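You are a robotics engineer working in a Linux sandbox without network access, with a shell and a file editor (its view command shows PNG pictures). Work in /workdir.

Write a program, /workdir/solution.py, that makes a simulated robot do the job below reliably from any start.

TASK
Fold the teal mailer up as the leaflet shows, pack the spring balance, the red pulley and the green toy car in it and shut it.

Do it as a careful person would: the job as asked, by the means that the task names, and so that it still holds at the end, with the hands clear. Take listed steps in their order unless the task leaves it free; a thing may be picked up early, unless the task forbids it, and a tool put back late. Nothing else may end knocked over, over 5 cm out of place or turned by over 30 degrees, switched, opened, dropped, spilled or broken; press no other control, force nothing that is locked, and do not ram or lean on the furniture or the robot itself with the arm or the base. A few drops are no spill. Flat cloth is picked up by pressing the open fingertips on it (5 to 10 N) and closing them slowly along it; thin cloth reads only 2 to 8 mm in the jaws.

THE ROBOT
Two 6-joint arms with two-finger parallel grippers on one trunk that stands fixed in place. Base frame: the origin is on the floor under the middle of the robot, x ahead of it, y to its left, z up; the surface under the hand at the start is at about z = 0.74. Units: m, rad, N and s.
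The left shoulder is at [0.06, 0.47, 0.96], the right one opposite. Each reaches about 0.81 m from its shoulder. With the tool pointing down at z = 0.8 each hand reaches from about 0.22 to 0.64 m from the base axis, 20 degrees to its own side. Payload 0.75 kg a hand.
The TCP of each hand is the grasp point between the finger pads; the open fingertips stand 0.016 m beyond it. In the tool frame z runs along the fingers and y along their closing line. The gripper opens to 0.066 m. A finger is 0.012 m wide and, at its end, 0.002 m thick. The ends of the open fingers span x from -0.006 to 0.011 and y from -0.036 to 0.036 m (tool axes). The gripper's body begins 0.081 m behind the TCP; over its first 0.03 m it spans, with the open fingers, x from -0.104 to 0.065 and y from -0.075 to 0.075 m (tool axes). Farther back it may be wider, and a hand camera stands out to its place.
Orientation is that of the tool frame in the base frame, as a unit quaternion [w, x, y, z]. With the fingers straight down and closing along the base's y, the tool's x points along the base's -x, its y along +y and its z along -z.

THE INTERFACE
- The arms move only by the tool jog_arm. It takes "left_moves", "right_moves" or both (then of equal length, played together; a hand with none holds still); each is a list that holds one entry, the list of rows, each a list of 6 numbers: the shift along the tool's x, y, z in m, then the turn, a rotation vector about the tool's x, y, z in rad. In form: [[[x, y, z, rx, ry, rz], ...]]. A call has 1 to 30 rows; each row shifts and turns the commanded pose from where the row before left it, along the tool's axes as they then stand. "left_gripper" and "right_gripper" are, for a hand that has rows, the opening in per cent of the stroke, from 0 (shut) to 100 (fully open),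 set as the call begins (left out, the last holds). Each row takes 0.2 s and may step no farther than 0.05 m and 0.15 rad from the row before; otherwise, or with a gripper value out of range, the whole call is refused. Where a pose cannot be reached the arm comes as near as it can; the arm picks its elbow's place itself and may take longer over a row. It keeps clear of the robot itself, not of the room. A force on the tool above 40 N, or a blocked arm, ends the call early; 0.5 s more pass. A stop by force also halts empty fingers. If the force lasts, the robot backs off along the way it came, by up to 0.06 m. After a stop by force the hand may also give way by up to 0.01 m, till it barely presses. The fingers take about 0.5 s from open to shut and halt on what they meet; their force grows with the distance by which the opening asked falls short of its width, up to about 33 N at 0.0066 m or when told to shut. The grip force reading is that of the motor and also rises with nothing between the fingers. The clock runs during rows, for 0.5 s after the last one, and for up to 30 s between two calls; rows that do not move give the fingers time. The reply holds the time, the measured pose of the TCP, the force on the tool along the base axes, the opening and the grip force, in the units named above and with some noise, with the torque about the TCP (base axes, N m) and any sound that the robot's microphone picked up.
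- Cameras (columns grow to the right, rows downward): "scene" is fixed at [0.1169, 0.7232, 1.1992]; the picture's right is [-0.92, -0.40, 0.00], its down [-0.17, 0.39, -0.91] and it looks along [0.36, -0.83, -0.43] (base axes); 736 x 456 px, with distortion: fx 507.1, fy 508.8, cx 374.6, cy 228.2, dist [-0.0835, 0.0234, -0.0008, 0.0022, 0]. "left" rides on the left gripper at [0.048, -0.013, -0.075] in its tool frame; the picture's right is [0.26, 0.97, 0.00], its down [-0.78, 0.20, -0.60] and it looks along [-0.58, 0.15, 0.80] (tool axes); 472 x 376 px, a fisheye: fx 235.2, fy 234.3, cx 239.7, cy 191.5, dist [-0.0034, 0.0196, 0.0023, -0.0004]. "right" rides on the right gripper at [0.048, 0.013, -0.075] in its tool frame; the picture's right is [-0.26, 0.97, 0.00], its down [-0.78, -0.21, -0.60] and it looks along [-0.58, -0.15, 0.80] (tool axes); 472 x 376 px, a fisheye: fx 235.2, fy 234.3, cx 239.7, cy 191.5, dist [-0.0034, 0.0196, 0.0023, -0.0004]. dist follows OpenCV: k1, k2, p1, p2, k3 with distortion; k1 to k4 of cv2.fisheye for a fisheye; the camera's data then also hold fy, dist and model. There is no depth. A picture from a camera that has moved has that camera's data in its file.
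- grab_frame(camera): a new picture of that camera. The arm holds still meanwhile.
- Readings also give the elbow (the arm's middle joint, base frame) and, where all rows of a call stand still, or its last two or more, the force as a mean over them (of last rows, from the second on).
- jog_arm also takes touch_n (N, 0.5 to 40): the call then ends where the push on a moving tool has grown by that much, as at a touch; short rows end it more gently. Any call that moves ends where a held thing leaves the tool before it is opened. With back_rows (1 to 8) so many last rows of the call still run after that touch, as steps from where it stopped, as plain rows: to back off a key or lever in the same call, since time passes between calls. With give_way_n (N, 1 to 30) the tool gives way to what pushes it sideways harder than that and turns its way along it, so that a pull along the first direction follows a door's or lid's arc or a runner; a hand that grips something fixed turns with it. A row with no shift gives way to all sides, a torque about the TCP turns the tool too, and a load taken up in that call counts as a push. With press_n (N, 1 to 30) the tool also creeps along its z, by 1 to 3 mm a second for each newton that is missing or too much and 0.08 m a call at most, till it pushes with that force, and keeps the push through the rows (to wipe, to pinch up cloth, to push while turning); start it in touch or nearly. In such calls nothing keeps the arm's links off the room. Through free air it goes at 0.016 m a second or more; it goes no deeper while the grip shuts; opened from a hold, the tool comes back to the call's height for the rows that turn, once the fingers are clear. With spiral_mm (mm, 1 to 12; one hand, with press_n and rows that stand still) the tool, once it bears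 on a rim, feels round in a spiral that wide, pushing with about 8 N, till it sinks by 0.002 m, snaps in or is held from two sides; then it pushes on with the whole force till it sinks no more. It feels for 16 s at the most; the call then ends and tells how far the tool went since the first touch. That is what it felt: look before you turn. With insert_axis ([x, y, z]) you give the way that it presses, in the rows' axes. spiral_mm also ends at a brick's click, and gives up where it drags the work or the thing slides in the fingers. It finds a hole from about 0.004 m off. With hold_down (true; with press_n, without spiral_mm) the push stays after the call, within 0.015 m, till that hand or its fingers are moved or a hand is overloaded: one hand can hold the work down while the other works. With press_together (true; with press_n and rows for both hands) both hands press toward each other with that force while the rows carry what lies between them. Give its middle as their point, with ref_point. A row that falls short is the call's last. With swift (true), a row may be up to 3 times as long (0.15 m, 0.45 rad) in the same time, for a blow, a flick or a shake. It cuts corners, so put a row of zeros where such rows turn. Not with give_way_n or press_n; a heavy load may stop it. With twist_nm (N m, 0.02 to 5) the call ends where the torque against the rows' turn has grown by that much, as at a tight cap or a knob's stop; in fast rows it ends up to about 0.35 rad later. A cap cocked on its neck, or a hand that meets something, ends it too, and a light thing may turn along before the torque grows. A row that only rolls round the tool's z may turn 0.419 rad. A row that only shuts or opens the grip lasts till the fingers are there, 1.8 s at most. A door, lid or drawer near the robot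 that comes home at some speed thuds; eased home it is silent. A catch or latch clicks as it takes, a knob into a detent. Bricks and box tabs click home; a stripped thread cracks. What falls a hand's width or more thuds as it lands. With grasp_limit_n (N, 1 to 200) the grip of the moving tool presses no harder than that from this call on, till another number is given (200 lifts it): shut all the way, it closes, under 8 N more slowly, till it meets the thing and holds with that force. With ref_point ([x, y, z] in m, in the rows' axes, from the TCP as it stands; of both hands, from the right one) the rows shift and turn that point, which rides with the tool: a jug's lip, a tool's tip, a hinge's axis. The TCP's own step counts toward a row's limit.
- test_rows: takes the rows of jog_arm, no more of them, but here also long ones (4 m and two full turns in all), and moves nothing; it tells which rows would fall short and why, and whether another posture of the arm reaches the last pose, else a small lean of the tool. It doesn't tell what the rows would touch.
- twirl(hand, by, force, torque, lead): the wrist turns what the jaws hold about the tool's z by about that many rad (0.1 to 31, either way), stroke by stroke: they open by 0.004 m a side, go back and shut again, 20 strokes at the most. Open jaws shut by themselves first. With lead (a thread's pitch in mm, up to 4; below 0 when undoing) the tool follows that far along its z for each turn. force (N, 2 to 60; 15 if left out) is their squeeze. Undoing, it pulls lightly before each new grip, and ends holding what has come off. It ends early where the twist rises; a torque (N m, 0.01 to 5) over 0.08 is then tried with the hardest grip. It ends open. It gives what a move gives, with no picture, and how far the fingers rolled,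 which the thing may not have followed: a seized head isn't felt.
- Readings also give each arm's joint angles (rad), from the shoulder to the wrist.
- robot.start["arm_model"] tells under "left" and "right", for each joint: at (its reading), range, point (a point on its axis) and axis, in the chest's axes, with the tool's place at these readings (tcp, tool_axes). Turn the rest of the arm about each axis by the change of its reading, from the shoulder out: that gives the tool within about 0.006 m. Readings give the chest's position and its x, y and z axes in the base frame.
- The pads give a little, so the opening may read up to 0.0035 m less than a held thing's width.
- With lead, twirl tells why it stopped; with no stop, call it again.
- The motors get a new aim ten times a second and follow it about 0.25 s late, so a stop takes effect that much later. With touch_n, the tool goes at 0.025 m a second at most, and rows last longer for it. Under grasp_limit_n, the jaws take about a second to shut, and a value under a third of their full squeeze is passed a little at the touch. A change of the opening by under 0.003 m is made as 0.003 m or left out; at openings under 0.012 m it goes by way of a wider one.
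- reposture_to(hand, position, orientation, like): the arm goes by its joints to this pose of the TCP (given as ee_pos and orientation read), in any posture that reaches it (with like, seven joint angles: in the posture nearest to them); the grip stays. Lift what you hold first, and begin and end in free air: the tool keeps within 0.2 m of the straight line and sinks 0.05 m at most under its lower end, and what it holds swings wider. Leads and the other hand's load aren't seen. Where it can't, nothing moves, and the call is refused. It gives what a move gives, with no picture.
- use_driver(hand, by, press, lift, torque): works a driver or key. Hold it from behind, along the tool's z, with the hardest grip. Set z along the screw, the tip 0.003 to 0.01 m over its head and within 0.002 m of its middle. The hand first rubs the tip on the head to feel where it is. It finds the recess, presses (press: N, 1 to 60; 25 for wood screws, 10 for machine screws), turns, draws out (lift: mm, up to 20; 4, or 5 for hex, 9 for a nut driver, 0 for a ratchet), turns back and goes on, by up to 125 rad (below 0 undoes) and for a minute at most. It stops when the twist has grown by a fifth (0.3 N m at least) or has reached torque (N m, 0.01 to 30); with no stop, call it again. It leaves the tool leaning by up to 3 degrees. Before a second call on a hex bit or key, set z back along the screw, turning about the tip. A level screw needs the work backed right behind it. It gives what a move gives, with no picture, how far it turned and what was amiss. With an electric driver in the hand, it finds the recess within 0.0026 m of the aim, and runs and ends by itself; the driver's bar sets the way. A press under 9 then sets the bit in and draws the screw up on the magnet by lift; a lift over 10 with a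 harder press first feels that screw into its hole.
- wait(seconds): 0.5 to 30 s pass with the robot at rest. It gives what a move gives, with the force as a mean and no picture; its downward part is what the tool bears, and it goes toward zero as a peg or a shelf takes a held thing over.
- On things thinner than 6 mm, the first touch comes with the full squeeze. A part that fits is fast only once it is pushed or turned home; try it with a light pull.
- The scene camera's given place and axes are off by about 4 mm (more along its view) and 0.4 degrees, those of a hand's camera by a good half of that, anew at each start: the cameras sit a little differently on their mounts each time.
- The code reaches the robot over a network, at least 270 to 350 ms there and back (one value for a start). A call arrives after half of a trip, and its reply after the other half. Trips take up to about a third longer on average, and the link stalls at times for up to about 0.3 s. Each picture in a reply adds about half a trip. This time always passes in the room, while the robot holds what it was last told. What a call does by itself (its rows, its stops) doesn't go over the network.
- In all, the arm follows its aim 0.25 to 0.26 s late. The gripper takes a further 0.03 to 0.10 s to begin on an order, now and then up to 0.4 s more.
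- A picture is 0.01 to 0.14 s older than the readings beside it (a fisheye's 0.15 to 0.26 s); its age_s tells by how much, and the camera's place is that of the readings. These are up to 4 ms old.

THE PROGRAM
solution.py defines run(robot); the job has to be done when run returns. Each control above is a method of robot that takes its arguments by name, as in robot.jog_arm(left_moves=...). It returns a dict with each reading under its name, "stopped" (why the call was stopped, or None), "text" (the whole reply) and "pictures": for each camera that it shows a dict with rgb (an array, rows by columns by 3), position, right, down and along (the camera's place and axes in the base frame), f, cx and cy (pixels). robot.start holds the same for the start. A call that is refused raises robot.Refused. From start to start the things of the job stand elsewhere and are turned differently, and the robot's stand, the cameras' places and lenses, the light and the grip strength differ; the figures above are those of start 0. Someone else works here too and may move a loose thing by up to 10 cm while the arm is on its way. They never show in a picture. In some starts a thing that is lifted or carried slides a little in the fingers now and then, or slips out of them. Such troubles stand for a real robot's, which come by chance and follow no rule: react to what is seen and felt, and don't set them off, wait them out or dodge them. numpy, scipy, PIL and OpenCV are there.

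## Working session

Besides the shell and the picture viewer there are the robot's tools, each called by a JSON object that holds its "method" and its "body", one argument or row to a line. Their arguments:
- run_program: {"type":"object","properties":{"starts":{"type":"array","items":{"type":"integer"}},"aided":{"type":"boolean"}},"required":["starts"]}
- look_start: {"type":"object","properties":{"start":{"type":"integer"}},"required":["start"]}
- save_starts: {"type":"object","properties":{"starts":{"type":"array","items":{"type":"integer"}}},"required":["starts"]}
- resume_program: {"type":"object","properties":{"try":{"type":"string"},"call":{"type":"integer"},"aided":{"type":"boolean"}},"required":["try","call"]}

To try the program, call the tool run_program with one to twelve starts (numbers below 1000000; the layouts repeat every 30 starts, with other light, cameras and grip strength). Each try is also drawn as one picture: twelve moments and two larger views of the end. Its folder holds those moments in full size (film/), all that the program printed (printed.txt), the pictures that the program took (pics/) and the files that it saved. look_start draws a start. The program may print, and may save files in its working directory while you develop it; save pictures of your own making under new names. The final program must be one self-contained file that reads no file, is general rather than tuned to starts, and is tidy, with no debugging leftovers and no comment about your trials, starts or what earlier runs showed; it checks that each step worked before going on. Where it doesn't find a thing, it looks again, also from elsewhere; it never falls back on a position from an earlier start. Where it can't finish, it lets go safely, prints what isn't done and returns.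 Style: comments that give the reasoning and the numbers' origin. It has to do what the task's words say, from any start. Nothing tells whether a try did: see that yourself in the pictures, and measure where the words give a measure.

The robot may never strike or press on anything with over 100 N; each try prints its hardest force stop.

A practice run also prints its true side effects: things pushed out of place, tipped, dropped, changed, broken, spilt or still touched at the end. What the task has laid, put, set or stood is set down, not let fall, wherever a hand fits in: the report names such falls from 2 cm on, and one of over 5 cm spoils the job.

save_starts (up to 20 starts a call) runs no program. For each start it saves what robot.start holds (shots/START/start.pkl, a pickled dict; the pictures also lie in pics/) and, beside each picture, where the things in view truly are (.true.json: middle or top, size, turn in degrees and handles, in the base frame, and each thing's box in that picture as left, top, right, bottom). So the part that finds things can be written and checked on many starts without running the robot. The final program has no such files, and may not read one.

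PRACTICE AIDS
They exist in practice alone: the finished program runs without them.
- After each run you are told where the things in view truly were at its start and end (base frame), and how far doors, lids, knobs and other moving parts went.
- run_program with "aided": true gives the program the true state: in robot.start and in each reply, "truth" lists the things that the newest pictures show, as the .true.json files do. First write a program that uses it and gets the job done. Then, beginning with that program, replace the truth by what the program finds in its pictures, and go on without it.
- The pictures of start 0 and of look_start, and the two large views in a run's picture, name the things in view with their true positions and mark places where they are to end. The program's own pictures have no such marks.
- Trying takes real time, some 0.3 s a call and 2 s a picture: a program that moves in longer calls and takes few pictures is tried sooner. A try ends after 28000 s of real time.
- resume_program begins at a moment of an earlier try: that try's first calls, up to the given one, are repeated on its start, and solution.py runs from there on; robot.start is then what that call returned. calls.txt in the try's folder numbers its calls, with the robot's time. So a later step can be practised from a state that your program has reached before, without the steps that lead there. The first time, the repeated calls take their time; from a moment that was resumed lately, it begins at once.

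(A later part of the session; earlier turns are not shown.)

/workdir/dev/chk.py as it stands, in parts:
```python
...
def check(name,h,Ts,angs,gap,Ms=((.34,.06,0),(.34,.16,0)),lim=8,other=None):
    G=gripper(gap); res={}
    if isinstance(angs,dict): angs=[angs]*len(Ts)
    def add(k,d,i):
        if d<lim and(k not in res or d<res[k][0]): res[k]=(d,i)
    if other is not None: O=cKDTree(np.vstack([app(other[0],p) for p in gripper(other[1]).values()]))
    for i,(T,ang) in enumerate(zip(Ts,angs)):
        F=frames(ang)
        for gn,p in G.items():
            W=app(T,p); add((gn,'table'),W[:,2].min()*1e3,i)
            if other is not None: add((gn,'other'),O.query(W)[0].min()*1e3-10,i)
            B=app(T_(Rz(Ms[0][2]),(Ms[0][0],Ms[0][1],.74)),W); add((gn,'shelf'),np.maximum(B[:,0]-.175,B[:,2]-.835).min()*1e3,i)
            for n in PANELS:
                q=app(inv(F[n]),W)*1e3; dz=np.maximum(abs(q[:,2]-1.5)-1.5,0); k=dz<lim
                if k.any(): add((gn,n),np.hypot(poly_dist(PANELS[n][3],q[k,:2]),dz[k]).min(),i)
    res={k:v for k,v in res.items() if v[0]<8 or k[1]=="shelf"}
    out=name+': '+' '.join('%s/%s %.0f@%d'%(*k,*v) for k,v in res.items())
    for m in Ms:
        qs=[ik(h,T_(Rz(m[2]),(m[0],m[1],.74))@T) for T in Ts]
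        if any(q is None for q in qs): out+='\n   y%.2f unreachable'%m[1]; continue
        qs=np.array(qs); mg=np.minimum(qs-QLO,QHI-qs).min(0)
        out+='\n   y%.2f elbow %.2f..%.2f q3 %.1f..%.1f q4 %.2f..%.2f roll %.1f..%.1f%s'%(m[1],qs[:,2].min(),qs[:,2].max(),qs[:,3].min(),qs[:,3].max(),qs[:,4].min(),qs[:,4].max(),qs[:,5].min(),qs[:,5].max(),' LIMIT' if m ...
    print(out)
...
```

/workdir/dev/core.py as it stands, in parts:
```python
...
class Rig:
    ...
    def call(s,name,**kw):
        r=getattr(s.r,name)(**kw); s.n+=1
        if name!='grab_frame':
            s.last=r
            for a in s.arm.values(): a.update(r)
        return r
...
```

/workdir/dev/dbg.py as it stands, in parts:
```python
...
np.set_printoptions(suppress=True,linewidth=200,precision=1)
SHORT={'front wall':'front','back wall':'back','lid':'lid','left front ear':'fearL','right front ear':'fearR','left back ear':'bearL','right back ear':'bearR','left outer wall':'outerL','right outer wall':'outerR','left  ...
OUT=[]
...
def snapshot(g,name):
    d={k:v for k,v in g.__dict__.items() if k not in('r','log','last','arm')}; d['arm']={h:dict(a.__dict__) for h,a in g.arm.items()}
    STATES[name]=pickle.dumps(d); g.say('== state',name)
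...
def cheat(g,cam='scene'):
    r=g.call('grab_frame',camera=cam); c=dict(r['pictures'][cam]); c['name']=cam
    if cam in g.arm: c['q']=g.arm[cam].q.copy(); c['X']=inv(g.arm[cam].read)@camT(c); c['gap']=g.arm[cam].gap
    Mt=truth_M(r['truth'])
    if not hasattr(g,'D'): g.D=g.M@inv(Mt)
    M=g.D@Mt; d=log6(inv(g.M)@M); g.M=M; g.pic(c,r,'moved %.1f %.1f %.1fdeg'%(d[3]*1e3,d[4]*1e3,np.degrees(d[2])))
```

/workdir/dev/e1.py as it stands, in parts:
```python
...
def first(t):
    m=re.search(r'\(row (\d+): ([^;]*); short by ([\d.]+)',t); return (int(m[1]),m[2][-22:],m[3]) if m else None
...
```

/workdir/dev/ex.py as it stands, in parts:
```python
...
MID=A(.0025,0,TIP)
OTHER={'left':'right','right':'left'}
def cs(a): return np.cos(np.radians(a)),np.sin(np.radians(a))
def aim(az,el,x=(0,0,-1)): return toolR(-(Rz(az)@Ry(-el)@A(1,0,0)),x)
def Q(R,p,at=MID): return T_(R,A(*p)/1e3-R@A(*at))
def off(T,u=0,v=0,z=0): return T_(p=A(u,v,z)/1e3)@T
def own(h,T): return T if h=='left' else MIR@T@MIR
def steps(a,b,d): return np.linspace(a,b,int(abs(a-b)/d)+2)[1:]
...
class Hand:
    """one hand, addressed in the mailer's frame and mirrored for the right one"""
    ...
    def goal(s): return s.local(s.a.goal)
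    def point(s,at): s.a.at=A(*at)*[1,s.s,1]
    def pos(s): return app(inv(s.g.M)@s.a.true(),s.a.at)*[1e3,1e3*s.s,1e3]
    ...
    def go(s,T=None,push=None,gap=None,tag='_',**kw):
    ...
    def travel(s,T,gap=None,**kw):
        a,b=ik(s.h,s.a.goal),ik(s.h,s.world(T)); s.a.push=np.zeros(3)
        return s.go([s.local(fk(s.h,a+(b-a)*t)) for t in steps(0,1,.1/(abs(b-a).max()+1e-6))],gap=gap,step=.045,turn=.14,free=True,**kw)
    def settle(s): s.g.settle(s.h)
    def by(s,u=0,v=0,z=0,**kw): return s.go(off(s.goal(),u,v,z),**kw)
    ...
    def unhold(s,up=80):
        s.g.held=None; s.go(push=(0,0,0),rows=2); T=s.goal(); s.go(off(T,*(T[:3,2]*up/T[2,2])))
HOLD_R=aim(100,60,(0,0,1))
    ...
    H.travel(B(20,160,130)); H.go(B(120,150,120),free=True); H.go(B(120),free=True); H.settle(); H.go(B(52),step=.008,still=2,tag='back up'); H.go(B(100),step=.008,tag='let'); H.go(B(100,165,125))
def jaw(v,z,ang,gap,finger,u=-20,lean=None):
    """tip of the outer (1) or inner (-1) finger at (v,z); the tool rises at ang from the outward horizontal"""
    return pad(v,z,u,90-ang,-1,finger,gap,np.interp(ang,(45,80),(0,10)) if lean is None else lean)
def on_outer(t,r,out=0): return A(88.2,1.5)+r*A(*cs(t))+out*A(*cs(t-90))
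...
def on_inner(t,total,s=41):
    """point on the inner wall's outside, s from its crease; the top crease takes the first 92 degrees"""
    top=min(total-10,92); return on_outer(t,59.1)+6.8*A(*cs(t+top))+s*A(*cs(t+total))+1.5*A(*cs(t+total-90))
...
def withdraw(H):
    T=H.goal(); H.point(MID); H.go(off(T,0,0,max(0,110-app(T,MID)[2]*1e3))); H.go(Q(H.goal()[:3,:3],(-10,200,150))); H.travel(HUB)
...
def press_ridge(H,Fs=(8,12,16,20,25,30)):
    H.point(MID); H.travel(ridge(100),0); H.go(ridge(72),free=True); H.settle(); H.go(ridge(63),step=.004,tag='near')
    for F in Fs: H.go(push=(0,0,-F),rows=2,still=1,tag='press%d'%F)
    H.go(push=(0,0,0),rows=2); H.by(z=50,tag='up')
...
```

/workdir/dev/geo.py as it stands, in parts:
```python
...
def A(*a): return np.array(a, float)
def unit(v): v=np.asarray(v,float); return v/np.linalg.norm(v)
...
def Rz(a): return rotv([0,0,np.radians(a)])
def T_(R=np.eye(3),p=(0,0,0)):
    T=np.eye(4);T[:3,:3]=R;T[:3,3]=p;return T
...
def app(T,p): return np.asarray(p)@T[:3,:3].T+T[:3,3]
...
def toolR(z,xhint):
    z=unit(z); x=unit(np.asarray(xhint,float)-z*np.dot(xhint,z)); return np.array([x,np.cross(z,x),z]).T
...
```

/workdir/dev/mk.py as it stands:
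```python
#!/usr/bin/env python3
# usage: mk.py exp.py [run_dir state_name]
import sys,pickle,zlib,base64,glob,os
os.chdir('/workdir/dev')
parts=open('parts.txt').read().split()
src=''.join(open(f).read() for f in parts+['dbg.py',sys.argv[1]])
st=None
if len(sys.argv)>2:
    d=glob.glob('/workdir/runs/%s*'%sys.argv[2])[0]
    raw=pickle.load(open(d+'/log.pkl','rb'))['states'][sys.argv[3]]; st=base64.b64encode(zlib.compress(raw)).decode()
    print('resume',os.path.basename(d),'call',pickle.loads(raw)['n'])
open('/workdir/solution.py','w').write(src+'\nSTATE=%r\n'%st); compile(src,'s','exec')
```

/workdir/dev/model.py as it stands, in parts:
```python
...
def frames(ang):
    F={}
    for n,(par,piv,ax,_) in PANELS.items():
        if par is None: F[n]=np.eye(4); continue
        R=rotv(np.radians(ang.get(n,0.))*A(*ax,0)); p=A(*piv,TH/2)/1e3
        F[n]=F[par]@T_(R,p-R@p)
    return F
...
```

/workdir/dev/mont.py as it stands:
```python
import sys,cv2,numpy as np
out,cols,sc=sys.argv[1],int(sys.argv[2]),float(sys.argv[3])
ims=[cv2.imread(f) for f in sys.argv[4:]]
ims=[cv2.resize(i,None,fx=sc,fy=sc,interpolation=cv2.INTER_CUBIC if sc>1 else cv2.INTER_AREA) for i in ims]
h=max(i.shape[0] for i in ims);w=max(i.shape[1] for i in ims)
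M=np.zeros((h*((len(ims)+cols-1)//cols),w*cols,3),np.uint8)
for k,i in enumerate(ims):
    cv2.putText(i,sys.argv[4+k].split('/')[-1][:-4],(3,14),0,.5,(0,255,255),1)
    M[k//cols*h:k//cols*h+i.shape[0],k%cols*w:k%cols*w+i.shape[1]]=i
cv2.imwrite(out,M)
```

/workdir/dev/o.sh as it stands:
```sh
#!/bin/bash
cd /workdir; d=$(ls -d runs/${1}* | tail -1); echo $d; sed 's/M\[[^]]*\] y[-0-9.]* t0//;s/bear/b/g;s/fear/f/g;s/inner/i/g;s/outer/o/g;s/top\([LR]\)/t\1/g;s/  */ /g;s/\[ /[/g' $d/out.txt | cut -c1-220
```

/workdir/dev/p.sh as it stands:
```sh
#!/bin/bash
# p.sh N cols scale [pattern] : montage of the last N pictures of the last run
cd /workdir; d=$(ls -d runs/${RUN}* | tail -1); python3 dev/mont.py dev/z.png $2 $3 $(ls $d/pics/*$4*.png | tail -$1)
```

```bash
cd /workdir/dev
cat >> ex.py <<'E'
def roll_side2(H):
    H.point(MID); P=lambda t,total,ang,gap,dv=0,dz=0:jaw(*on_inner(t,total)+(dv,dz),ang,gap,-1)
    H.go(P(45,57,62,56,55,0),gap=56); H.go(P(45,57,62,56,12),free=True)
    for a in((50,60,65),(70,72,70),(83,85,72),(85,105,74)): H.go(P(*a,56),step=.006,tag='ell')
    for a in((86,120,76,50),(87,135,80,39),(88,150,84,30),(89,165,88,20)): H.go(P(*a),gap=a[3],rows=3,tag='roll')
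    H.go(P(90,180,90,10),gap=0,rows=3,still=2,tag='home')
    H.go(gap=24,still=1); H.go(jaw(84.5,38,90,24,0)); H.go(gap=0,still=5,grasp_limit_n=10,tag='light')
    H.go(jaw(84.5,28,90,24,0),push=(0,0,-18),rows=3,still=1,tag='drag')
    H.go(push=(0,0,0),rows=2); H.go(gap=36,still=2,grasp_limit_n=200); H.by(z=75,tag='away')
BOX=dict(front=88,back=88,**{n+s:90 for n in('fear','bear','outer','top','inner') for s in 'LR'})
def hold_pose(z=42,u=-26): return jaw(84.8,z,90,0,0,u,20)
def hold_wall(H,F=8):
    H.point(MID); H.travel(off(hold_pose(),-20,0,55),36); H.go(hold_pose(),free=True); H.settle(); H.go(gap=0,still=3,tag='pinch'); H.go(push=(0,0,-F),rows=2,still=1,tag='hold'); H.g.held=(H.h,H.a.goal,F)
def let_wall(H): H.g.held=None; H.go(push=(0,0,0),rows=2); H.go(gap=36,still=2); H.by(-20,0,60)
def tuck_pose(t,lid=0,s=24,dep=12,skew=25):
    F=frames(dict(BOX,lid=lid,tuck=t))['tuck']; z=-F[:3,:3]@A(cs(skew)[1],cs(skew)[0],0)
    return Q(toolR(z,F[:3,0]),app(F,A(217.7+s,72-dep,1.5)/1e3)*1e3)
def back_off(T,d): return T@T_(p=(0,0,-d/1e3))
def fold_tuck(H,top=125,dwell=10):
    H.point(MID); H.travel(back_off(tuck_pose(0),60),50); H.go(tuck_pose(0),free=True); H.settle(); H.go(gap=0,still=3,tag='pinch')
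    for a,b in((0,45),(45,90),(90,top)): H.go([tuck_pose(t) for t in steps(a,b,6)],tag='tuck%d'%b)
    H.g.call('wait',seconds=dwell); H.go(tag='dwelt'); H.go([tuck_pose(t) for t in steps(top,75,7)],tag='back'); H.go(gap=30,still=2); H.go(back_off(H.goal(),60),tag='out')
def wing_push(w,a=36,d=28,gap=7,lid=0):
    p=app(frames(dict(BOX,lid=lid,wingL=w))['wingL'],A(113+a,76.7+d,1.5-gap)/1e3)*1e3
    return Q(aim(np.interp(w,(0,90,170),(75,90,108)),20)@Rz(-90),p)
def fold_wing(H,top=160,dwell=20):
    H.point(MID); E=wing_push
    H.travel(off(E(-30),0,50,20),0); H.go(E(-30),free=True); H.settle()
    for a,b in((-30,45),(45,90),(90,135),(135,top)): H.go([E(t) for t in steps(a,b,9)],tag='wing%d'%b)
    H.g.call('wait',seconds=dwell); H.go(tag='dwelt'); H.go([E(t) for t in steps(top,80,10)]); H.by(0,60,20,tag='back')
def vee(lid,t,s=22,gap=None,roll=1):
    """jaws astride the tuck's crease, the tips s from it on the outside"""
    F=frames(dict(BOX,lid=lid,tuck=t)); a=app(F['lid'],A(217.7-s,0,0)/1e3); b=app(F['tuck'],A(217.7+s,0,0)/1e3)
    y=unit(b-a); z=np.cross(y,(0,1,0)); z*=-np.sign(z[2])
    return Q(toolR(z,(0,roll,0)),(a+b)/2*1e3),np.linalg.norm(b-a)*1e3
E
cat > a.py <<'E'
exec(open('/workdir/dev/chk.py').read())
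exec(open('/workdir/dev/ex.py').read())
for h,n in(('left','L'),('right','R')):
  Ms=((.345,.06,0),(.345,.0,0))
  m=lambda Ts:[own(h,T) for T in Ts]
  ho=(own(OTHER[h],hold_pose()),9)
  check('hold',h,m([hold_pose()]),dict(BOX,tuck=70,wingL=95,wingR=95),9,Ms,8)
  ts=[0,30,60,90,110,125,140]
  check('tuck',h,m([tuck_pose(t) for t in ts]),[dict(BOX,tuck=t) for t in ts],3,Ms,8,ho)
  ws=[-30,0,45,90,135,160]
  check('wing',h,m([wing_push(w) for w in ws]),[dict(BOX,tuck=70,**{'wing'+n:max(w,0)}) for w in ws],0,Ms,8,ho)
  S=[(0,70),(20,75),(40,90),(55,108),(63,108),(75,104)]
  print([ (np.round(np.degrees(np.arctan2(-vee(*a)[0][2,2],vee(*a)[0][0,2]))),np.round(vee(*a)[1])) for a in S])
  check('vee',h,m([vee(*a)[0] for a in S]),[dict(BOX,lid=a,tuck=b,wingL=92,wingR=92) for a,b in S],30,Ms,8)
E
python3 a.py
```

```text
hold: tip+/fearL 3@0 tip+/outerL 0@0 tip+/topL 3@0 tip+/innerL 6@0 fing+/fearL 4@0 fing+/outerL 1@0 fing+/topL 2@0 fing+/innerL 7@0 tip-/fearL 3@0 tip-/outerL 6@0 tip-/topL 3@0 tip-/innerL 0@0 fing-/front 6@0 fing-/fearL 4@0 fing-/outerL 7@0 fing-/topL 2@0 fing-/innerL 1@0 cam/tuck 0@0
   y0.06 elbow 2.00..2.00 q3 -0.5..-0.5 q4 0.62..0.62 roll 1.5..1.5
   y0.00 elbow 1.76..1.76 q3 -0.5..-0.5 q4 0.74..0.74 roll 1.5..1.5
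tuck: tip+/tuck 0@0 fing+/tuck 1@5 tip-/tuck 0@0 fing-/tuck 1@6 fing+/wingL 0@6 tip+/lid 5@6 tip+/wingL 5@6 fing+/lid 5@6
   y0.06 elbow 1.96..2.37 q3 1.5..2.6 q4 0.84..1.77 roll -2.2..1.0
   y0.00 elbow 1.84..2.23 q3 1.5..2.7 q4 0.73..1.67 roll -2.2..1.1
wing: tip+/wingL 0@1 fing+/wingL 0@1 tip-/wingL 0@1 fing-/wingL 0@1 fing-/lid 7@5
   y0.06 elbow 1.73..2.22 q3 1.4..2.2 q4 0.96..1.29 roll -1.2..-0.9
   y0.00 elbow 1.63..2.09 q3 1.4..2.3 q4 0.86..1.22 roll -1.2..-0.8
[(np.float64(147.0), np.float64(38.0)), (np.float64(124.0), np.float64(37.0)), (np.float64(97.0), np.float64(33.0)), (np.float64(73.0), np.float64(28.0)), (np.float64(65.0), np.float64(28.0)), (np.float64(55.0), np.float64(29.0))]
vee: tip+/lid 0@0 tip-/tuck 0@0
   y0.06 unreachable
   y0.00 unreachable
hold: tip+/fearR 3@0 tip+/outerR 6@0 tip+/topR 3@0 tip+/innerR 0@0 fing+/front 6@0 fing+/fearR 4@0 fing+/outerR 7@0 fing+/topR 2@0 fing+/innerR 1@0 tip-/fearR 3@0 tip-/outerR 0@0 tip-/topR 3@0 tip-/innerR 6@0 fing-/fearR 4@0 fing-/outerR 1@0 fing-/topR 2@0 fing-/innerR 7@0 cam/tuck 0@0
   y0.06 elbow 1.49..1.49 q3 -0.4..-0.4 q4 0.88..0.88 roll 1.4..1.4
   y0.00 elbow 1.76..1.76 q3 -0.5..-0.5 q4 0.74..0.74 roll 1.5..1.5
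tuck: tip+/tuck 0@0 fing+/tuck 1@6 tip-/tuck 0@0 fing-/tuck 1@5 fing-/wingR 0@6 tip-/lid 5@6 tip-/wingR 5@6 fing-/lid 5@6
   y0.06 elbow 1.68..2.06 q3 1.5..2.8 q4 0.62..1.55 roll -2.2..1.2
   y0.00 elbow 1.84..2.23 q3 1.5..2.7 q4 0.73..1.67 roll -2.2..1.1
wing: tip+/wingR 0@1 fing+/wingR 0@1 tip-/wingR 0@1 fing-/wingR 0@1 fing+/lid 7@5
   y0.06 elbow 1.50..1.92 q3 1.5..2.4 q4 0.74..1.15 roll -1.2..-0.7
   y0.00 elbow 1.63..2.09 q3 1.4..2.3 q4 0.86..1.22 roll -1.2..-0.8
[(np.float64(147.0), np.float64(38.0)), (np.float64(124.0), np.float64(37.0)), (np.float64(97.0), np.float64(33.0)), (np.float64(73.0), np.float64(28.0)), (np.float64(65.0), np.float64(28.0)), (np.float64(55.0), np.float64(29.0))]
vee: tip+/tuck 0@0 tip-/lid 0@0
   y0.06 unreachable
   y0.00 unreachable
```

```bash
cd /workdir/dev; python3 - <<'E'
s=open('ex.py').read()
s=s.replace("def hold_pose(z=42,u=-26): return jaw(84.8,z,90,0,0,u,20)","def hold_pose(z=46,u=-20): return jaw(84.8,z,90,0,0,u,34)")
s=s[:s.index('def vee(')]+'''def astride(u,z,v=25): return Q(aim(90,65,(0,1,0)),(u,v,z))
def flatten_tuck(H,dwell=30):
    H.point(MID); H.travel(astride(50,225),44); H.go(astride(50,190),free=True); H.settle()
    for u,z in((49,175),(48,160),(49,145),(52,135)): H.go(astride(u,z),step=.006,tag='down')
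    H.go(astride(55,135),gap=25,rows=3,tag='shut'); H.go(astride(56,135),gap=0,rows=3,still=2,tag='flat')
    H.g.call('wait',seconds=dwell); H.go(tag='dwelt'); H.go(astride(45,140),gap=44,rows=3,still=1,tag='open'); H.go(astride(45,215),tag='up')
def lid_push(t,a=80,out=4,v=15):
    p=app(frames(dict(BOX,lid=t))['lid'],A(113+a,v,-out)/1e3)*1e3
    return Q(aim(90,65,(0,1,0)),p)
def close_lid(H):
    H.point(MID); H.travel(off(lid_push(-15),0,0,60),0); H.go(lid_push(-15),free=True); H.settle()
    for a,b in((-15,20),(20,35),(35,50),(50,60),(60,70),(70,80),(80,90)): H.go([lid_push(t,out=np.interp(t,(0,40,90),(8,3,1))) for t in steps(a,b,4)],tag='lid%d'%b)
'''
open('ex.py','w').write(s)
E
cat > a.py <<'E'
exec(open('/workdir/dev/chk.py').read())
exec(open('/workdir/dev/ex.py').read())
for h,n in(('left','L'),('right','R')):
  Ms=((.345,.06,0),(.345,.0,0))
  m=lambda Ts:[own(h,T) for T in Ts]
  ho=(own(OTHER[h],hold_pose()),9)
  for t in(70,110): check('hold',h,m([hold_pose()]),dict(BOX,tuck=t,wingL=95,wingR=95),9,Ms,8)
  check('astride',h,m([astride(50,225),astride(56,135)]),dict(BOX,tuck=170),9,Ms,8,ho)
  S=[0,20,45,70,90]
  check('lid',h,m([lid_push(a) for a in S]),[dict(BOX,lid=a,tuck=108,wingL=92,wingR=92) for a in S],0,Ms,8)
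E
python3 a.py | sed -E 's/(tip|fing)[+-]\/(fear|outer|top|inner)[LR] [0-9@]+ ?//g'
cat > e2.py <<'E'
VERB=True
def main(g):
    L,R=Hand(g,'left'),Hand(g,'right')
    roll_side2(L); press_ridge(L,(10,16,22)); withdraw(L); R.unhold(); withdraw(R); cheat(g); snapshot(g,'box')
    hold_wall(R); fold_tuck(L,135,1); cheat(g); snapshot(g,'tuck')
    flatten_tuck(L); cheat(g); snapshot(g,'flat')
E
python3 mk.py e2.py 039 creasedL
```

```text
hold: fing-/front 5@0 
   y0.06 elbow 2.08..2.08 q3 -1.0..-1.0 q4 0.64..0.64 roll 2.0..2.0
   y0.00 elbow 1.84..1.84 q3 -0.9..-0.9 q4 0.74..0.74 roll 1.9..1.9
hold: fing-/front 5@0 
   y0.06 elbow 2.08..2.08 q3 -1.0..-1.0 q4 0.64..0.64 roll 2.0..2.0
   y0.00 elbow 1.84..1.84 q3 -0.9..-0.9 q4 0.74..0.74 roll 1.9..1.9
astride: tip+/lid 0@1 tip+/tuck 3@1 fing+/lid 1@1 fing+/tuck 2@1 tip-/lid 6@1 tip-/tuck 0@1 fing-/lid 7@1 fing-/tuck 3@1
   y0.06 elbow 1.45..1.59 q3 0.4..0.4 q4 0.86..1.09 roll -1.1..-1.0
   y0.00 elbow 1.22..1.37 q3 0.3..0.4 q4 0.91..1.14 roll -1.0..-0.8
lid: tip+/lid 2@4 fing+/lid 4@0 fing+/tuck 6@0 tip-/lid 0@0 tip-/tuck 7@0 fing-/lid 0@0 fing-/tuck 0@0
   y0.06 elbow 1.52..1.88 q3 0.4..0.5 q4 0.56..0.90 roll -1.1..-1.0
   y0.00 elbow 1.28..1.65 q3 0.4..0.4 q4 0.62..0.96 roll -0.9..-0.9
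hold: fing+/front 5@0 
   y0.06 elbow 1.57..1.57 q3 -0.8..-0.8 q4 0.85..0.85 roll 1.8..1.8
   y0.00 elbow 1.84..1.84 q3 -0.9..-0.9 q4 0.74..0.74 roll 1.9..1.9
hold: fing+/front 5@0 
   y0.06 elbow 1.57..1.57 q3 -0.8..-0.8 q4 0.85..0.85 roll 1.8..1.8
   y0.00 elbow 1.84..1.84 q3 -0.9..-0.9 q4 0.74..0.74 roll 1.9..1.9
astride: tip+/lid 6@1 tip+/tuck 0@1 fing+/lid 7@1 fing+/tuck 3@1 tip-/lid 0@1 tip-/tuck 3@1 fing-/lid 1@1 fing-/tuck 2@1
   y0.06 elbow 0.88..1.07 q3 0.3..0.3 q4 1.01..1.25 roll -0.8..-0.7
   y0.00 elbow 1.22..1.37 q3 0.3..0.4 q4 0.91..1.14 roll -1.0..-0.8
lid: tip+/lid 0@0 tip+/tuck 7@0 fing+/lid 0@0 fing+/tuck 0@0 tip-/lid 2@4 fing-/lid 4@0 fing-/tuck 6@0
   y0.06 elbow 0.95..1.39 q3 0.3..0.3 q4 0.71..1.07 roll -0.8..-0.8
   y0.00 elbow 1.28..1.65 q3 0.4..0.4 q4 0.62..0.96 roll -0.9..-0.9
resume 039_start23 call 316
```

{"method": "resume_program", "body": {
  "try": "runs/039_start23",
  "call": 316,
  "aided": true
}}

```text
start 23: the program ran to its end; ended at 881 s after 70 calls; force stops 0; side effects: kit box right side is still touched; kit box right inner is still touched; picture: runs/040_start23/film.png
truly, at the start (base frame, m): teal mailer middle [0.343, 0.072, 0.741], turned -95.0 degrees; spring balance middle [0.44, -0.339, 0.77], turned 4.0 degrees; teal mailer inside top [0.347, 0.071, 0.743], turned -95.0 degrees; red pulley middle [0.433, -0.269, 0.77], turned 4.0 degrees; green toy car middle [0.442, -0.409, 0.774], turned 4.0 degrees; green car rear left wheel middle [0.419, -0.4, 0.768], turned to 0.0 degrees (shut 0.0, open 360.0); goods board middle [0.437, -0.339, 0.754], turned 4.0 degrees; green car front left wheel middle [0.465, -0.397, 0.768], turned to 0.0 degrees (shut 0.0, open 360.0); teal mailer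 back wall middle [0.426, 0.064, 0.741], turned to -0.0 degrees (shut 90.0, open 0.0); teal mailer right outer wall middle [0.332, -0.046, 0.741], turned to -0.0 degrees (shut 90.0, open 0.0); teal mailer right back ear middle [0.415, -0.044, 0.741], turned to 0.0 degrees (shut 90.0, open 0.0); teal mailer front wall middle [0.26, 0.079, 0.741], turned to 0.0 degrees (shut 90.0, open 0.0); teal mailer right wall top middle [0.329, -0.079, 0.741], turned to 0.0 degrees (shut 90.0, open 0.0); teal mailer right front ear middle [0.251, -0.029, 0.741], turned to -0.0 degrees (shut 90.0, open 0.0); teal mailer right inner wall middle [0.326, -0.111, 0.741], turned to 0.0 degrees (shut 90.0, open 0.0); teal mailer lid middle [0.508, 0.056, 0.741], turned to -0.0 degrees (shut 90.0, open 0.0)
truly, at the end (base frame, m): teal mailer middle [0.347, 0.072, 0.742], turned -99.0 degrees; spring balance middle [0.44, -0.339, 0.77], turned 4.0 degrees; teal mailer inside top [0.351, 0.071, 0.743], turned -99.0 degrees; red pulley middle [0.433, -0.269, 0.77], turned 4.0 degrees; green toy car middle [0.442, -0.409, 0.774], turned 4.0 degrees; teal mailer right wall top middle [0.333, -0.012, 0.8], turned to 93.8 degrees (shut 90.0, open 0.0); teal mailer right front ear middle [0.303, -0.007, 0.77], turned to 89.5 degrees (shut 90.0, open 0.0); teal mailer right outer wall middle [0.333, -0.015, 0.771], turned to 90.0 degrees (shut 90.0, open 0.0); teal mailer right inner wall middle [0.334, -0.009, 0.771], turned to 86.7 degrees (shut 90.0, open 0.0); teal mailer right back ear middle [0.364, -0.017, 0.77], turned to 89.5 degrees (shut 90.0, open 0.0); teal mailer tuck flap middle [0.381, 0.066, 0.899], turned to 104.3 degrees (shut 90.0, open 0.0); teal mailer front wall middle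 [0.293, 0.081, 0.771], turned to 88.3 degrees (shut 90.0, open 0.0); teal mailer right lid wing middle [0.388, -0.035, 0.853], turned to 1.3 degrees (shut 90.0, open 0.0); teal mailer back wall middle [0.401, 0.063, 0.771], turned to 88.2 degrees (shut 90.0, open 0.0); teal mailer lid middle [0.404, 0.062, 0.853], turned to -0.1 degrees (shut 90.0, open 0.0); teal mailer left lid wing middle [0.42, 0.16, 0.853], turned to -0.1 degrees (shut 90.0, open 0.0)
truly, parts that move: green car rear left wheel turns from 0 (shut) to 360 (open) degrees: 0 at the start, 0 to 0 on the way, 0 at the end; green car front left wheel turns from 0 (shut) to 360 (open) degrees: 0 at the start, 0 to 0 on the way, 0 at the end; teal mailer back wall turns from 90 (shut) to 0 (open) degrees: -0 at the start, -0 to 88.9 on the way, 88.2 at the end; teal mailer right outer wall turns from 90 (shut) to 0 (open) degrees: -0 at the start, -0 to 90.3 on the way, 90 at the end; teal mailer right back ear turns from 90 (shut) to 0 (open) degrees: 0 at the start, 0 to 89.8 on the way, 89.5 at the end; teal mailer front wall turns from 90 (shut) to 0 (open) degrees: 0 at the start, 0 to 88.3 on the way, 88.3 at the end; teal mailer right wall top turns from 90 (shut) to 0 (open) degrees: 0 at the start, 0 to 94.9 on the way, 93.8 at the end; teal mailer right front ear turns from 90 (shut) to 0 (open) degrees: -0 at the start, -0 to 89.8 on the way, 89.5 at the end
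```

```bash
cd /workdir; dev/o.sh | sed -E 's/ [bf][LR]:(89|90)//g; s/ (iR:8[5-7]|oR:(89|90)|tR:9[3-5])//g'
```

```text
runs/040_start23
319 ell l at[-19.2 138.2 80.2] e[0.8 0.4 -0.5] F[-2 1 0] g56.0 back:88 fL:85 front:88 iL:11 oL:49 tL:50
320 ell l at[-16.8 97.8 78.7] e[3.2 -1. -0.3] F[-3 3 2] g55.8 back:88 fL:87 front:88 iL:13 oL:70 tL:60
321 ell l at[-17. 76.6 65.4] e[3. 0.6 1.3] F[-3 2 2] g56.0 back:88 front:88 iL:15 oL:82 tL:70
322 ell l at[-16.7 71.6 49.5] e[3.3 -1.2 2.2] F[-3 3 2] g56.0 back:88 front:88 iL:18 oL:86 tL:85
323 roll l at[-15.6 70.3 41.4] e[4.4 -2. 3.4] F[-3 2 4] g50.1 back:88 front:88 iL:36 oL:84 tL:83
324 roll l at[-17.1 70.3 34. ] e[2.9 -2. 3. ] F[-1 0 2] g40.5 back:88 front:88 iL:39 oL:88 tL:93
325 roll l at[-11.7 73.7 32.4] e[8.3 -1.6 7.4] F[-4 4 9] g29.6 back:88 front:88 iL:47 oL:89 tL:99
326 roll l at[-8.4 76.7 31.9] e[11.6 -3. 10.8] F[-5 6 14] g20.6 back:88 front:88 iL:59 oL:90 tL:99
327 home l at[-8.5 77.8 32.3] e[11.5 -7.1 12.9] F[-1 3 15] g18.6 back:88 front:88 iL:62 oL:89 tL:98
330 light l at[-14.7 81.9 40.7] e[5.3 -2.6 2.7] F[2 -2 -1] g19.5 back:88 front:88 iL:65 oL:89 tL:96
331 drag l at[-13.5 79.7 37.1] e[6.5 -4.8 9.1] F[-2 1 28] g17.0 back:88 front:88 iL:65 oL:89 tL:96
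334 away l at[-18.3 79.9 108.7] e[1.7 -4.6 5.7] F[-1 1 -3] g36.2 back:88 fL:85 front:88 iL:37 tL:57
339 near l at[-7.3 82.2 63.3] e[0.7 -0.3 0.3] F[-2 1 3] g0.0 back:88 bL:87 fL:84 front:88 iL:45 oL:48 tL:74
340 press10 l at[-7.3 82.1 62.9] e[0.7 -0.4 -0.1] F[4 -2 12] g0.0 back:88 bL:87 fL:84 front:88 iL:45 oL:47 tL:74
341 press16 l at[-8.1 83.1 62.2] e[-0.1 0.6 -0.8] F[4 -4 18] g0.0 back:88 bL:87 fL:84 front:88 iL:46 oL:47 tL:73
342 press22 l at[-8.5 83.5 62. ] e[-0.5 1. -1. ] F[4 -3 19] g0.0 back:88 bL:87 fL:84 front:88 iL:47 oL:47 tL:73
344 up l at[-8.4 82.1 118.3] e[-0.4 -0.4 5.3] F[0 -1 -2] g0.0 back:88 fL:85 front:88 iL:37 tL:57
353 pic scene moved 1.7 -0.5 -2.1deg fL:85 iL:37 oL:50 tL:57
353 == state box
358 pinch r at[-20.1 -83. 50.7] e[-0.1 1.8 4.7] F[-2 -1 9] g8.6 back:88 front:88 tL:57
359 hold r at[-20. -82.5 50.8] e[-0. 2.3 4.8] F[-1 -3 18] g8.6 back:88 front:88 tL:57
364 pinch l at[61.3 59.3 191. ] e[0.8 -0.7 1.9] F[2 -1 4] g1.9 back:88 front:88
365 tuck45 l at[40.8 58.4 186.1] e[-2.6 -1.6 3.4] F[1 -1 5] g2.1 back:88 front:88 tuck flap:40
366 tuck90 l at[32.9 58.5 167.8] e[-2.9 -1.5 1.8] F[-3 0 4] g1.9 front:88 iL:37 tuck flap:87
367 tuck135 l at[39. 58.7 148.6] e[-3.2 -1.3 -0.1] F[-4 2 3] g1.9 front:88 iL:37 tuck flap:131
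369 dwelt l at[40.4 59.2 147.9] e[-1.8 -0.8 -0.9] F[-3 2 4] g1.9 front:88 iL:37 tuck flap:132
370 back l at[33.8 58.1 174. ] e[-2.9 -1.9 1.8] F[0 -1 0] g1.9 front:88 iL:37 tuck flap:73
372 out l at[10.5 109.1 179.3] e[-2. -5.3 -0.3] F[3 -1 -3] g30.1 back:89 front:88 iL:37 tuck flap:73
373 pic scene moved 1.4 0.6 -0.7deg back:89 front:88 iL:37 tuck flap:73
373 == state tuck
376 down l at[48.3 24.6 175.3] e[-0.7 -0.4 0.3] F[0 0 2] g44.2 back:88 front:88 tuck flap:83
377 down l at[47.7 24.5 162.1] e[-0.3 -0.5 2.1] F[1 1 5] g44.0 back:88 front:88 tuck flap:104
378 down l at[47.8 23.3 147.7] e[-1.2 -1.7 2.7] F[1 1 5] g44.2 back:88 front:88 lid:3 tuck flap:126
379 down l at[50.9 22.6 137.5] e[-1.1 -2.4 2.5] F[-5 2 3] g44.2 front:88 iL:37 lid:-2 tuck flap:136
380 shut l at[52.4 22.4 137.4] e[-2.6 -2.6 2.4] F[-6 3 2] g24.3 back:88 front:88 tuck flap:147
381 flat l at[53.5 22.5 137.8] e[-2.5 -2.5 2.8] F[-5 3 1] g5.9 back:88 front:88 lid:2 tuck flap:172
383 dwelt l at[55.1 22.1 137.8] e[-0.9 -2.9 2.8] F[5 -4 9] g5.9 back:88 front:88 lid:2 tuck flap:172
384 open l at[44.5 25.7 145.1] e[-0.5 0.7 5.1] F[6 -3 0] g43.8 back:88 front:88 tuck flap:126
385 up l at[45.5 24.8 220.6] e[0.5 -0.2 5.6] F[1 0 -2] g43.8 back:88 front:88 tuck flap:104
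386 pic scene moved 0.9 0.1 -0.4deg back:88 front:88 tuck flap:104
386 == state flat
```

```bash
cd /workdir/dev
python3 - <<'E'
s=open('ex.py').read()
s=s.replace("""    for a in((86,120,76,50),(87,135,80,39),(88,150,84,30),(89,165,88,20)): H.go(P(*a),gap=a[3],rows=3,tag='roll')
    H.go(P(90,180,90,10),gap=0,rows=3,still=2,tag='home')
    H.go(gap=24,still=1); H.go(jaw(84.5,38""","""    for a in((87,120,77,52),(89,135,82,42),(90,150,87,33)): H.go(P(*a),gap=a[3],rows=3,push=(0,0,-3),tag='roll')
    z=H.pos()[2]; H.go(jaw(79,z,90,0,0),push=(0,0,0),gap=22,rows=3,tag='level'); H.go(jaw(84.5,z,90,0,0),push=(0,0,2),gap=0,rows=3,still=2,tag='home')
    if H.a.gap>.011: H.go(push=(0,0,7),rows=2,still=2,tag='lift')
    if H.a.gap>.011: raise RuntimeError('stall')
    H.go(gap=24,still=1,push=(0,0,0)); H.go(jaw(84.5,38""")
s=s.replace("H.go(hold_pose(),free=True); H.settle(); H.go(gap=0,still=3,tag='pinch'); H.go(push=(0,0,-F)","H.go(hold_pose(),free=True,tag='at'); H.settle(); H.go(gap=0,still=3,tag='pinch'); H.go(push=(0,0,-F)")
open('ex.py','w').write(s)
s=open('dbg.py').read()
s=s.replace("'lid':'lid',","'lid':'lid','tuck flap':'tuck',")
open('dbg.py','w').write(s)
E
cat > e2.py <<'E'
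VERB=True
def main(g):
    L,R=Hand(g,'left'),Hand(g,'right')
    roll_side2(L); press_ridge(L,(10,16,22)); withdraw(L); R.unhold(); withdraw(R); cheat(g); snapshot(g,'box')
    hold_wall(R,5); fold_tuck(L,135,1); flatten_tuck(L); cheat(g); snapshot(g,'flat')
    H=L; H.go(off(H.goal(),0,110,0)); fold_wing(L); withdraw(L); let_wall(R); withdraw(R); cheat(g); snapshot(g,'wingL')
    hold_wall(L,5); fold_wing(R); withdraw(R); let_wall(L); withdraw(L); cheat(g); snapshot(g,'wings')
    close_lid(L); snapshot(g,'down')
    for F in(3,6,10): L.go(push=(0,0,-F),rows=2,still=1,tag='press%d'%F)
    L.go(push=(0,0,0),rows=2); L.by(z=10,step=.003,tag='up'); L.by(z=100,step=.01,tag='up'); cheat(g)
E
python3 mk.py e2.py 039 creasedL
```

```text
resume 039_start23 call 316
```

{"method": "resume_program", "body": {
  "try": "runs/039_start23",
  "call": 316,
  "aided": true
}}

```text
start 23: the program ran to its end; ended at 752 s after 12 calls; force stops 0; side effects: kit box is still touched; kit box left side is still touched; kit box left inner is still touched; kit box flap is still touched; picture: runs/041_start23/film.png
truly, at the start (base frame, m): teal mailer middle [0.343, 0.072, 0.741], turned -95.0 degrees; spring balance middle [0.44, -0.339, 0.77], turned 4.0 degrees; teal mailer inside top [0.347, 0.071, 0.743], turned -95.0 degrees; red pulley middle [0.433, -0.269, 0.77], turned 4.0 degrees; green toy car middle [0.442, -0.409, 0.774], turned 4.0 degrees; green car rear left wheel middle [0.419, -0.4, 0.768], turned to 0.0 degrees (shut 0.0, open 360.0); goods board middle [0.437, -0.339, 0.754], turned 4.0 degrees; green car front left wheel middle [0.465, -0.397, 0.768], turned to 0.0 degrees (shut 0.0, open 360.0); teal mailer back wall middle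 [0.426, 0.064, 0.741], turned to -0.0 degrees (shut 90.0, open 0.0); teal mailer right outer wall middle [0.332, -0.046, 0.741], turned to -0.0 degrees (shut 90.0, open 0.0); teal mailer right back ear middle [0.415, -0.044, 0.741], turned to 0.0 degrees (shut 90.0, open 0.0); teal mailer front wall middle [0.26, 0.079, 0.741], turned to 0.0 degrees (shut 90.0, open 0.0); teal mailer right wall top middle [0.329, -0.079, 0.741], turned to 0.0 degrees (shut 90.0, open 0.0); teal mailer right front ear middle [0.251, -0.029, 0.741], turned to -0.0 degrees (shut 90.0, open 0.0); teal mailer right inner wall middle [0.326, -0.111, 0.741], turned to 0.0 degrees (shut 90.0, open 0.0); teal mailer lid middle [0.508, 0.056, 0.741], turned to -0.0 degrees (shut 90.0, open 0.0)
truly, at the end (base frame, m): teal mailer middle [0.343, 0.072, 0.744], turned -97.0 degrees; spring balance middle [0.44, -0.339, 0.77], turned 4.0 degrees; teal mailer inside top [0.347, 0.072, 0.745], turned -97.0 degrees; green toy car middle [0.442, -0.409, 0.774], turned 4.0 degrees; teal mailer left wall top middle [0.353, 0.156, 0.805], turned to 93.8 degrees (shut 90.0, open 0.0); teal mailer left inner wall middle [0.351, 0.144, 0.777], turned to 68.2 degrees (shut 90.0, open 0.0); teal mailer left outer wall middle [0.353, 0.16, 0.776], turned to 89.0 degrees (shut 90.0, open 0.0); teal mailer left front ear middle [0.322, 0.159, 0.775], turned to 89.4 degrees (shut 90.0, open 0.0); teal mailer front wall middle [0.289, 0.078, 0.773], turned to 88.1 degrees (shut 90.0, open 0.0); teal mailer right inner wall middle [0.334, -0.009, 0.771], turned to 85.7 degrees (shut 90.0, open 0.0); teal mailer right front ear middle [0.303, -0.01, 0.77], turned to 89.5 degrees (shut 90.0, open 0.0); teal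 mailer right outer wall middle [0.333, -0.017, 0.771], turned to 89.5 degrees (shut 90.0, open 0.0); teal mailer back wall middle [0.398, 0.065, 0.774], turned to 88.1 degrees (shut 90.0, open 0.0); teal mailer right wall top middle [0.333, -0.014, 0.8], turned to 93.6 degrees (shut 90.0, open 0.0); teal mailer right back ear middle [0.365, -0.017, 0.77], turned to 89.5 degrees (shut 90.0, open 0.0); teal mailer left lid wing middle [0.412, 0.16, 0.858], turned to -0.0 degrees (shut 90.0, open 0.0)
truly, parts that move: green car rear left wheel turns from 0 (shut) to 360 (open) degrees: 0 at the start, 0 to 0 on the way, 0 at the end; green car front left wheel turns from 0 (shut) to 360 (open) degrees: 0 at the start, 0 to 0 on the way, 0 at the end; teal mailer back wall turns from 90 (shut) to 0 (open) degrees: -0 at the start, -0 to 88.1 on the way, 88.1 at the end; teal mailer right outer wall turns from 90 (shut) to 0 (open) degrees: -0 at the start, -0 to 89.5 on the way, 89.5 at the end; teal mailer right back ear turns from 90 (shut) to 0 (open) degrees: 0 at the start, 0 to 89.5 on the way, 89.5 at the end; teal mailer front wall turns from 90 (shut) to 0 (open) degrees: 0 at the start, 0 to 88.1 on the way, 88.1 at the end; teal mailer right wall top turns from 90 (shut) to 0 (open) degrees: 0 at the start, 0 to 93.6 on the way, 93.6 at the end; teal mailer right front ear turns from 90 (shut) to 0 (open) degrees: -0 at the start, -0 to 89.5 on the way, 89.5 at the end
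 main
    roll_side2(L); press_ridge(L,(10,16,22)); withdraw(L); R.unhold(); withdraw(R); cheat(g); snapshot(g,'box')
    ~~~~~~~~~~^^^
  File "solution.py", line 470, in roll_side2
    if H.a.gap>.011: raise RuntimeError('stall')
                     ^^^^^^^^^^^^^^^^^^^^^^^^^^^
RuntimeError: stall
```

```bash
cd /workdir; dev/o.sh | sed -E 's/ [bf][LR]:(89|90)//g; s/ (iR:8[5-7]|o[LR]:(89|90)|tR:9[3-5])//g; s/ (back|front):88//g'
```

```text
runs/041_start23
319 ell l at[-19.8 138.4 80. ] e[0.2 0.6 -0.7] F[-3 2 1] g56.0 fL:85 iL:11 oL:49 tL:50
320 ell l at[-16. 98.5 78.4] e[4. -0.3 -0.5] F[-3 3 2] g56.0 fL:87 iL:13 oL:70 tL:61
321 ell l at[-17.4 76.7 65.7] e[2.6 0.7 1.7] F[-3 2 2] g56.0 iL:15 oL:82 tL:70
322 ell l at[-16.9 71.1 49.4] e[3.1 -1.7 2.1] F[-3 3 2] g56.0 iL:18 oL:86 tL:85
323 roll l at[-17.3 73.9 37. ] e[2.7 1.3 -0.5] F[-3 2 2] g52.2 iL:44 oL:85 tL:82
324 roll l at[-16.2 74.8 32. ] e[3.8 2.1 1.9] F[-3 3 5] g42.9 iL:52 oL:87 tL:86
325 roll l at[-8. 80.7 30.7] e[12. 4.7 5.9] F[-4 7 12] g33.1 iL:59 tL:97
326 level l at[-11.3 81. 35.3] e[8.7 2. 4.6] F[4 -1 -9] g24.2 iL:65 tL:96
327 home l at[-11.6 78.6 37.8] e[8.4 -5.9 7.2] F[6 -8 -3] g17.4 M[.343, .072, .743] y-6.0 t1 iL:67 tL:95
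328 lift l at[-11.4 78.8 39.5] e[8.6 -5.7 8.8] F[4 -4 -12] g17.3 M[.343, .072, .744] y-6.0 t2 iL:68 tL:94
Traceback (most recent call last):
 File "solution.py", line 540, in run
 try: main(g)
 ~~~~^^^
 File "solution.py", line 558, in main
 roll_side2(L); press_ridge(L,(10,16,22)); withdraw(L); R.unhold(); withdraw(R); cheat(g); snapshot(g,'box')
 ~~~~~~~~~~^^^
 File "solution.py", line 470, in roll_side2
 if H.a.gap>.011: raise RuntimeError('stall')
 ^^^^^^^^^^^^^^^^^^^^^^^^^^^
RuntimeError: stall
```

```bash
cd /workdir/dev; cat > a.py <<'E'
exec(open('/workdir/dev/chk.py').read())
exec(open('/workdir/dev/ex.py').read())
h,n='left','L'
Ms=((.345,.06,0),(.345,.0,0))
ho=(own(OTHER[h],Q(HOLD_R,(-17,13,3))),0)
for u,lean in((-20,10),(-12,18),(-10,22),(-5,25)):
  for t,total,ang,gap in((85,105,74,56),(89,135,82,42),(90,150,87,33),(90,180,90,9)):
    top=min(total-10,92)
    check('u%d lean%d tot%d'%(u,lean,total),h,[jaw(*on_inner(t,total),ang,gap,-1,u,lean)],dict(BOX,outerL=t,topL=top,innerL=total-top),gap,Ms[:1],14,ho)
E
sed -i 's/if v\[0\]<8 or k\[1\]=="shelf"/if v[0]<14/' chk.py
python3 a.py | sed -E 's/(tip|fing)[+-]\/(fear|bear|outer|top|inner)[LR] [0-9@]+ ?//g' | grep -v elbow; RUN=041 ./p.sh 1 1 1 2>/dev/null; ls ../runs/041*/film | tail -2
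```

```text
u-20 lean10 tot105: 
u-20 lean10 tot135: fing-/front 13@0 rail/other 7@0 cam/lid 0@0 cam/tuck 0@0 cam/wingL 1@0
u-20 lean10 tot150: fing-/front 9@0 rail/other -3@0 cam/lid 0@0 cam/tuck 0@0 cam/wingL 0@0
u-20 lean10 tot180: fing+/front 10@0 fing-/front 6@0 rail/other -1@0 cam/lid 0@0 cam/tuck 0@0 cam/wingL 0@0
u-12 lean18 tot105: 
u-12 lean18 tot135: fing-/front 13@0 rail/other 5@0 cam/lid 8@0 cam/tuck 7@0 cam/wingL 13@0
u-12 lean18 tot150: fing-/front 9@0 rail/other -4@0 cam/lid 7@0 cam/tuck 6@0 cam/wingL 9@0
u-12 lean18 tot180: fing+/front 10@0 fing-/front 6@0 rail/other -1@0 cam/lid 7@0 cam/tuck 6@0 cam/wingL 7@0
u-10 lean22 tot105: 
u-10 lean22 tot135: fing-/front 12@0 rail/other 5@0
u-10 lean22 tot150: fing-/front 7@0 rail/other -4@0
u-10 lean22 tot180: fing+/front 9@0 fing-/front 3@0 rail/other -1@0
u-5 lean25 tot105: 
u-5 lean25 tot135: fing-/front 13@0 rail/other 4@0
u-5 lean25 tot150: fing-/front 8@0 rail/other -5@0
u-5 lean25 tot180: fing+/front 10@0 fing-/front 3@0 rail/other -1@0
10_752s.png
11_752s.png
```

View /workdir/runs/041_start23/film.png

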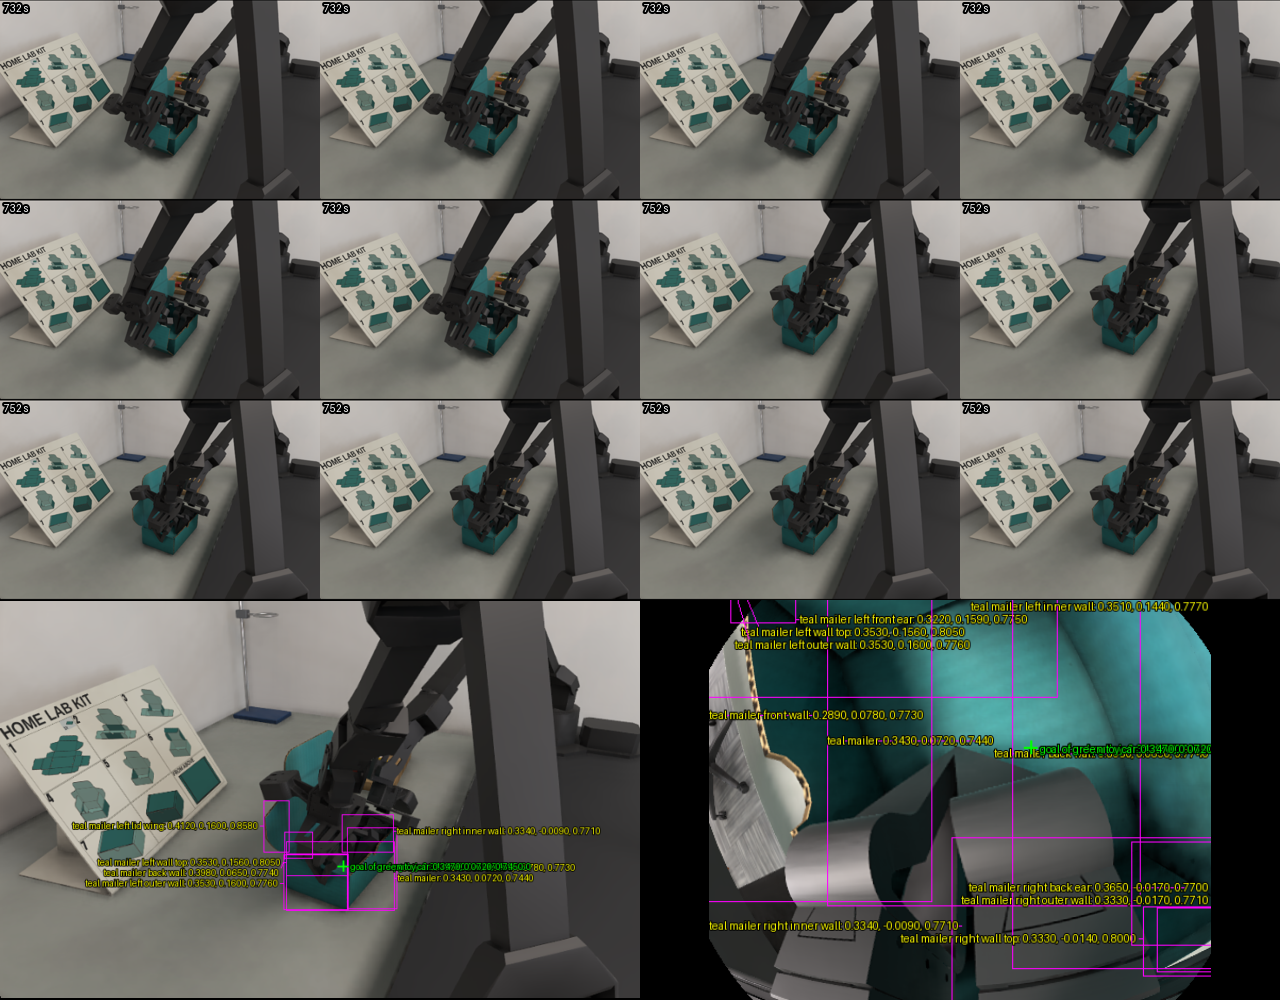

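```bash
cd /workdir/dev
python3 - <<'E'
s=open('ex.py').read()
s=s.replace("def jaw(v,z,ang,gap,finger,u=-20,lean=None):","def jaw(v,z,ang,gap,finger,u=-9,lean=None):").replace("np.interp(ang,(45,80),(0,10))","np.interp(ang,(45,80),(0,21))")
open('ex.py','w').write(s)
E
python3 mk.py e2.py 039 creasedL
```

```text
resume 039_start23 call 316
```

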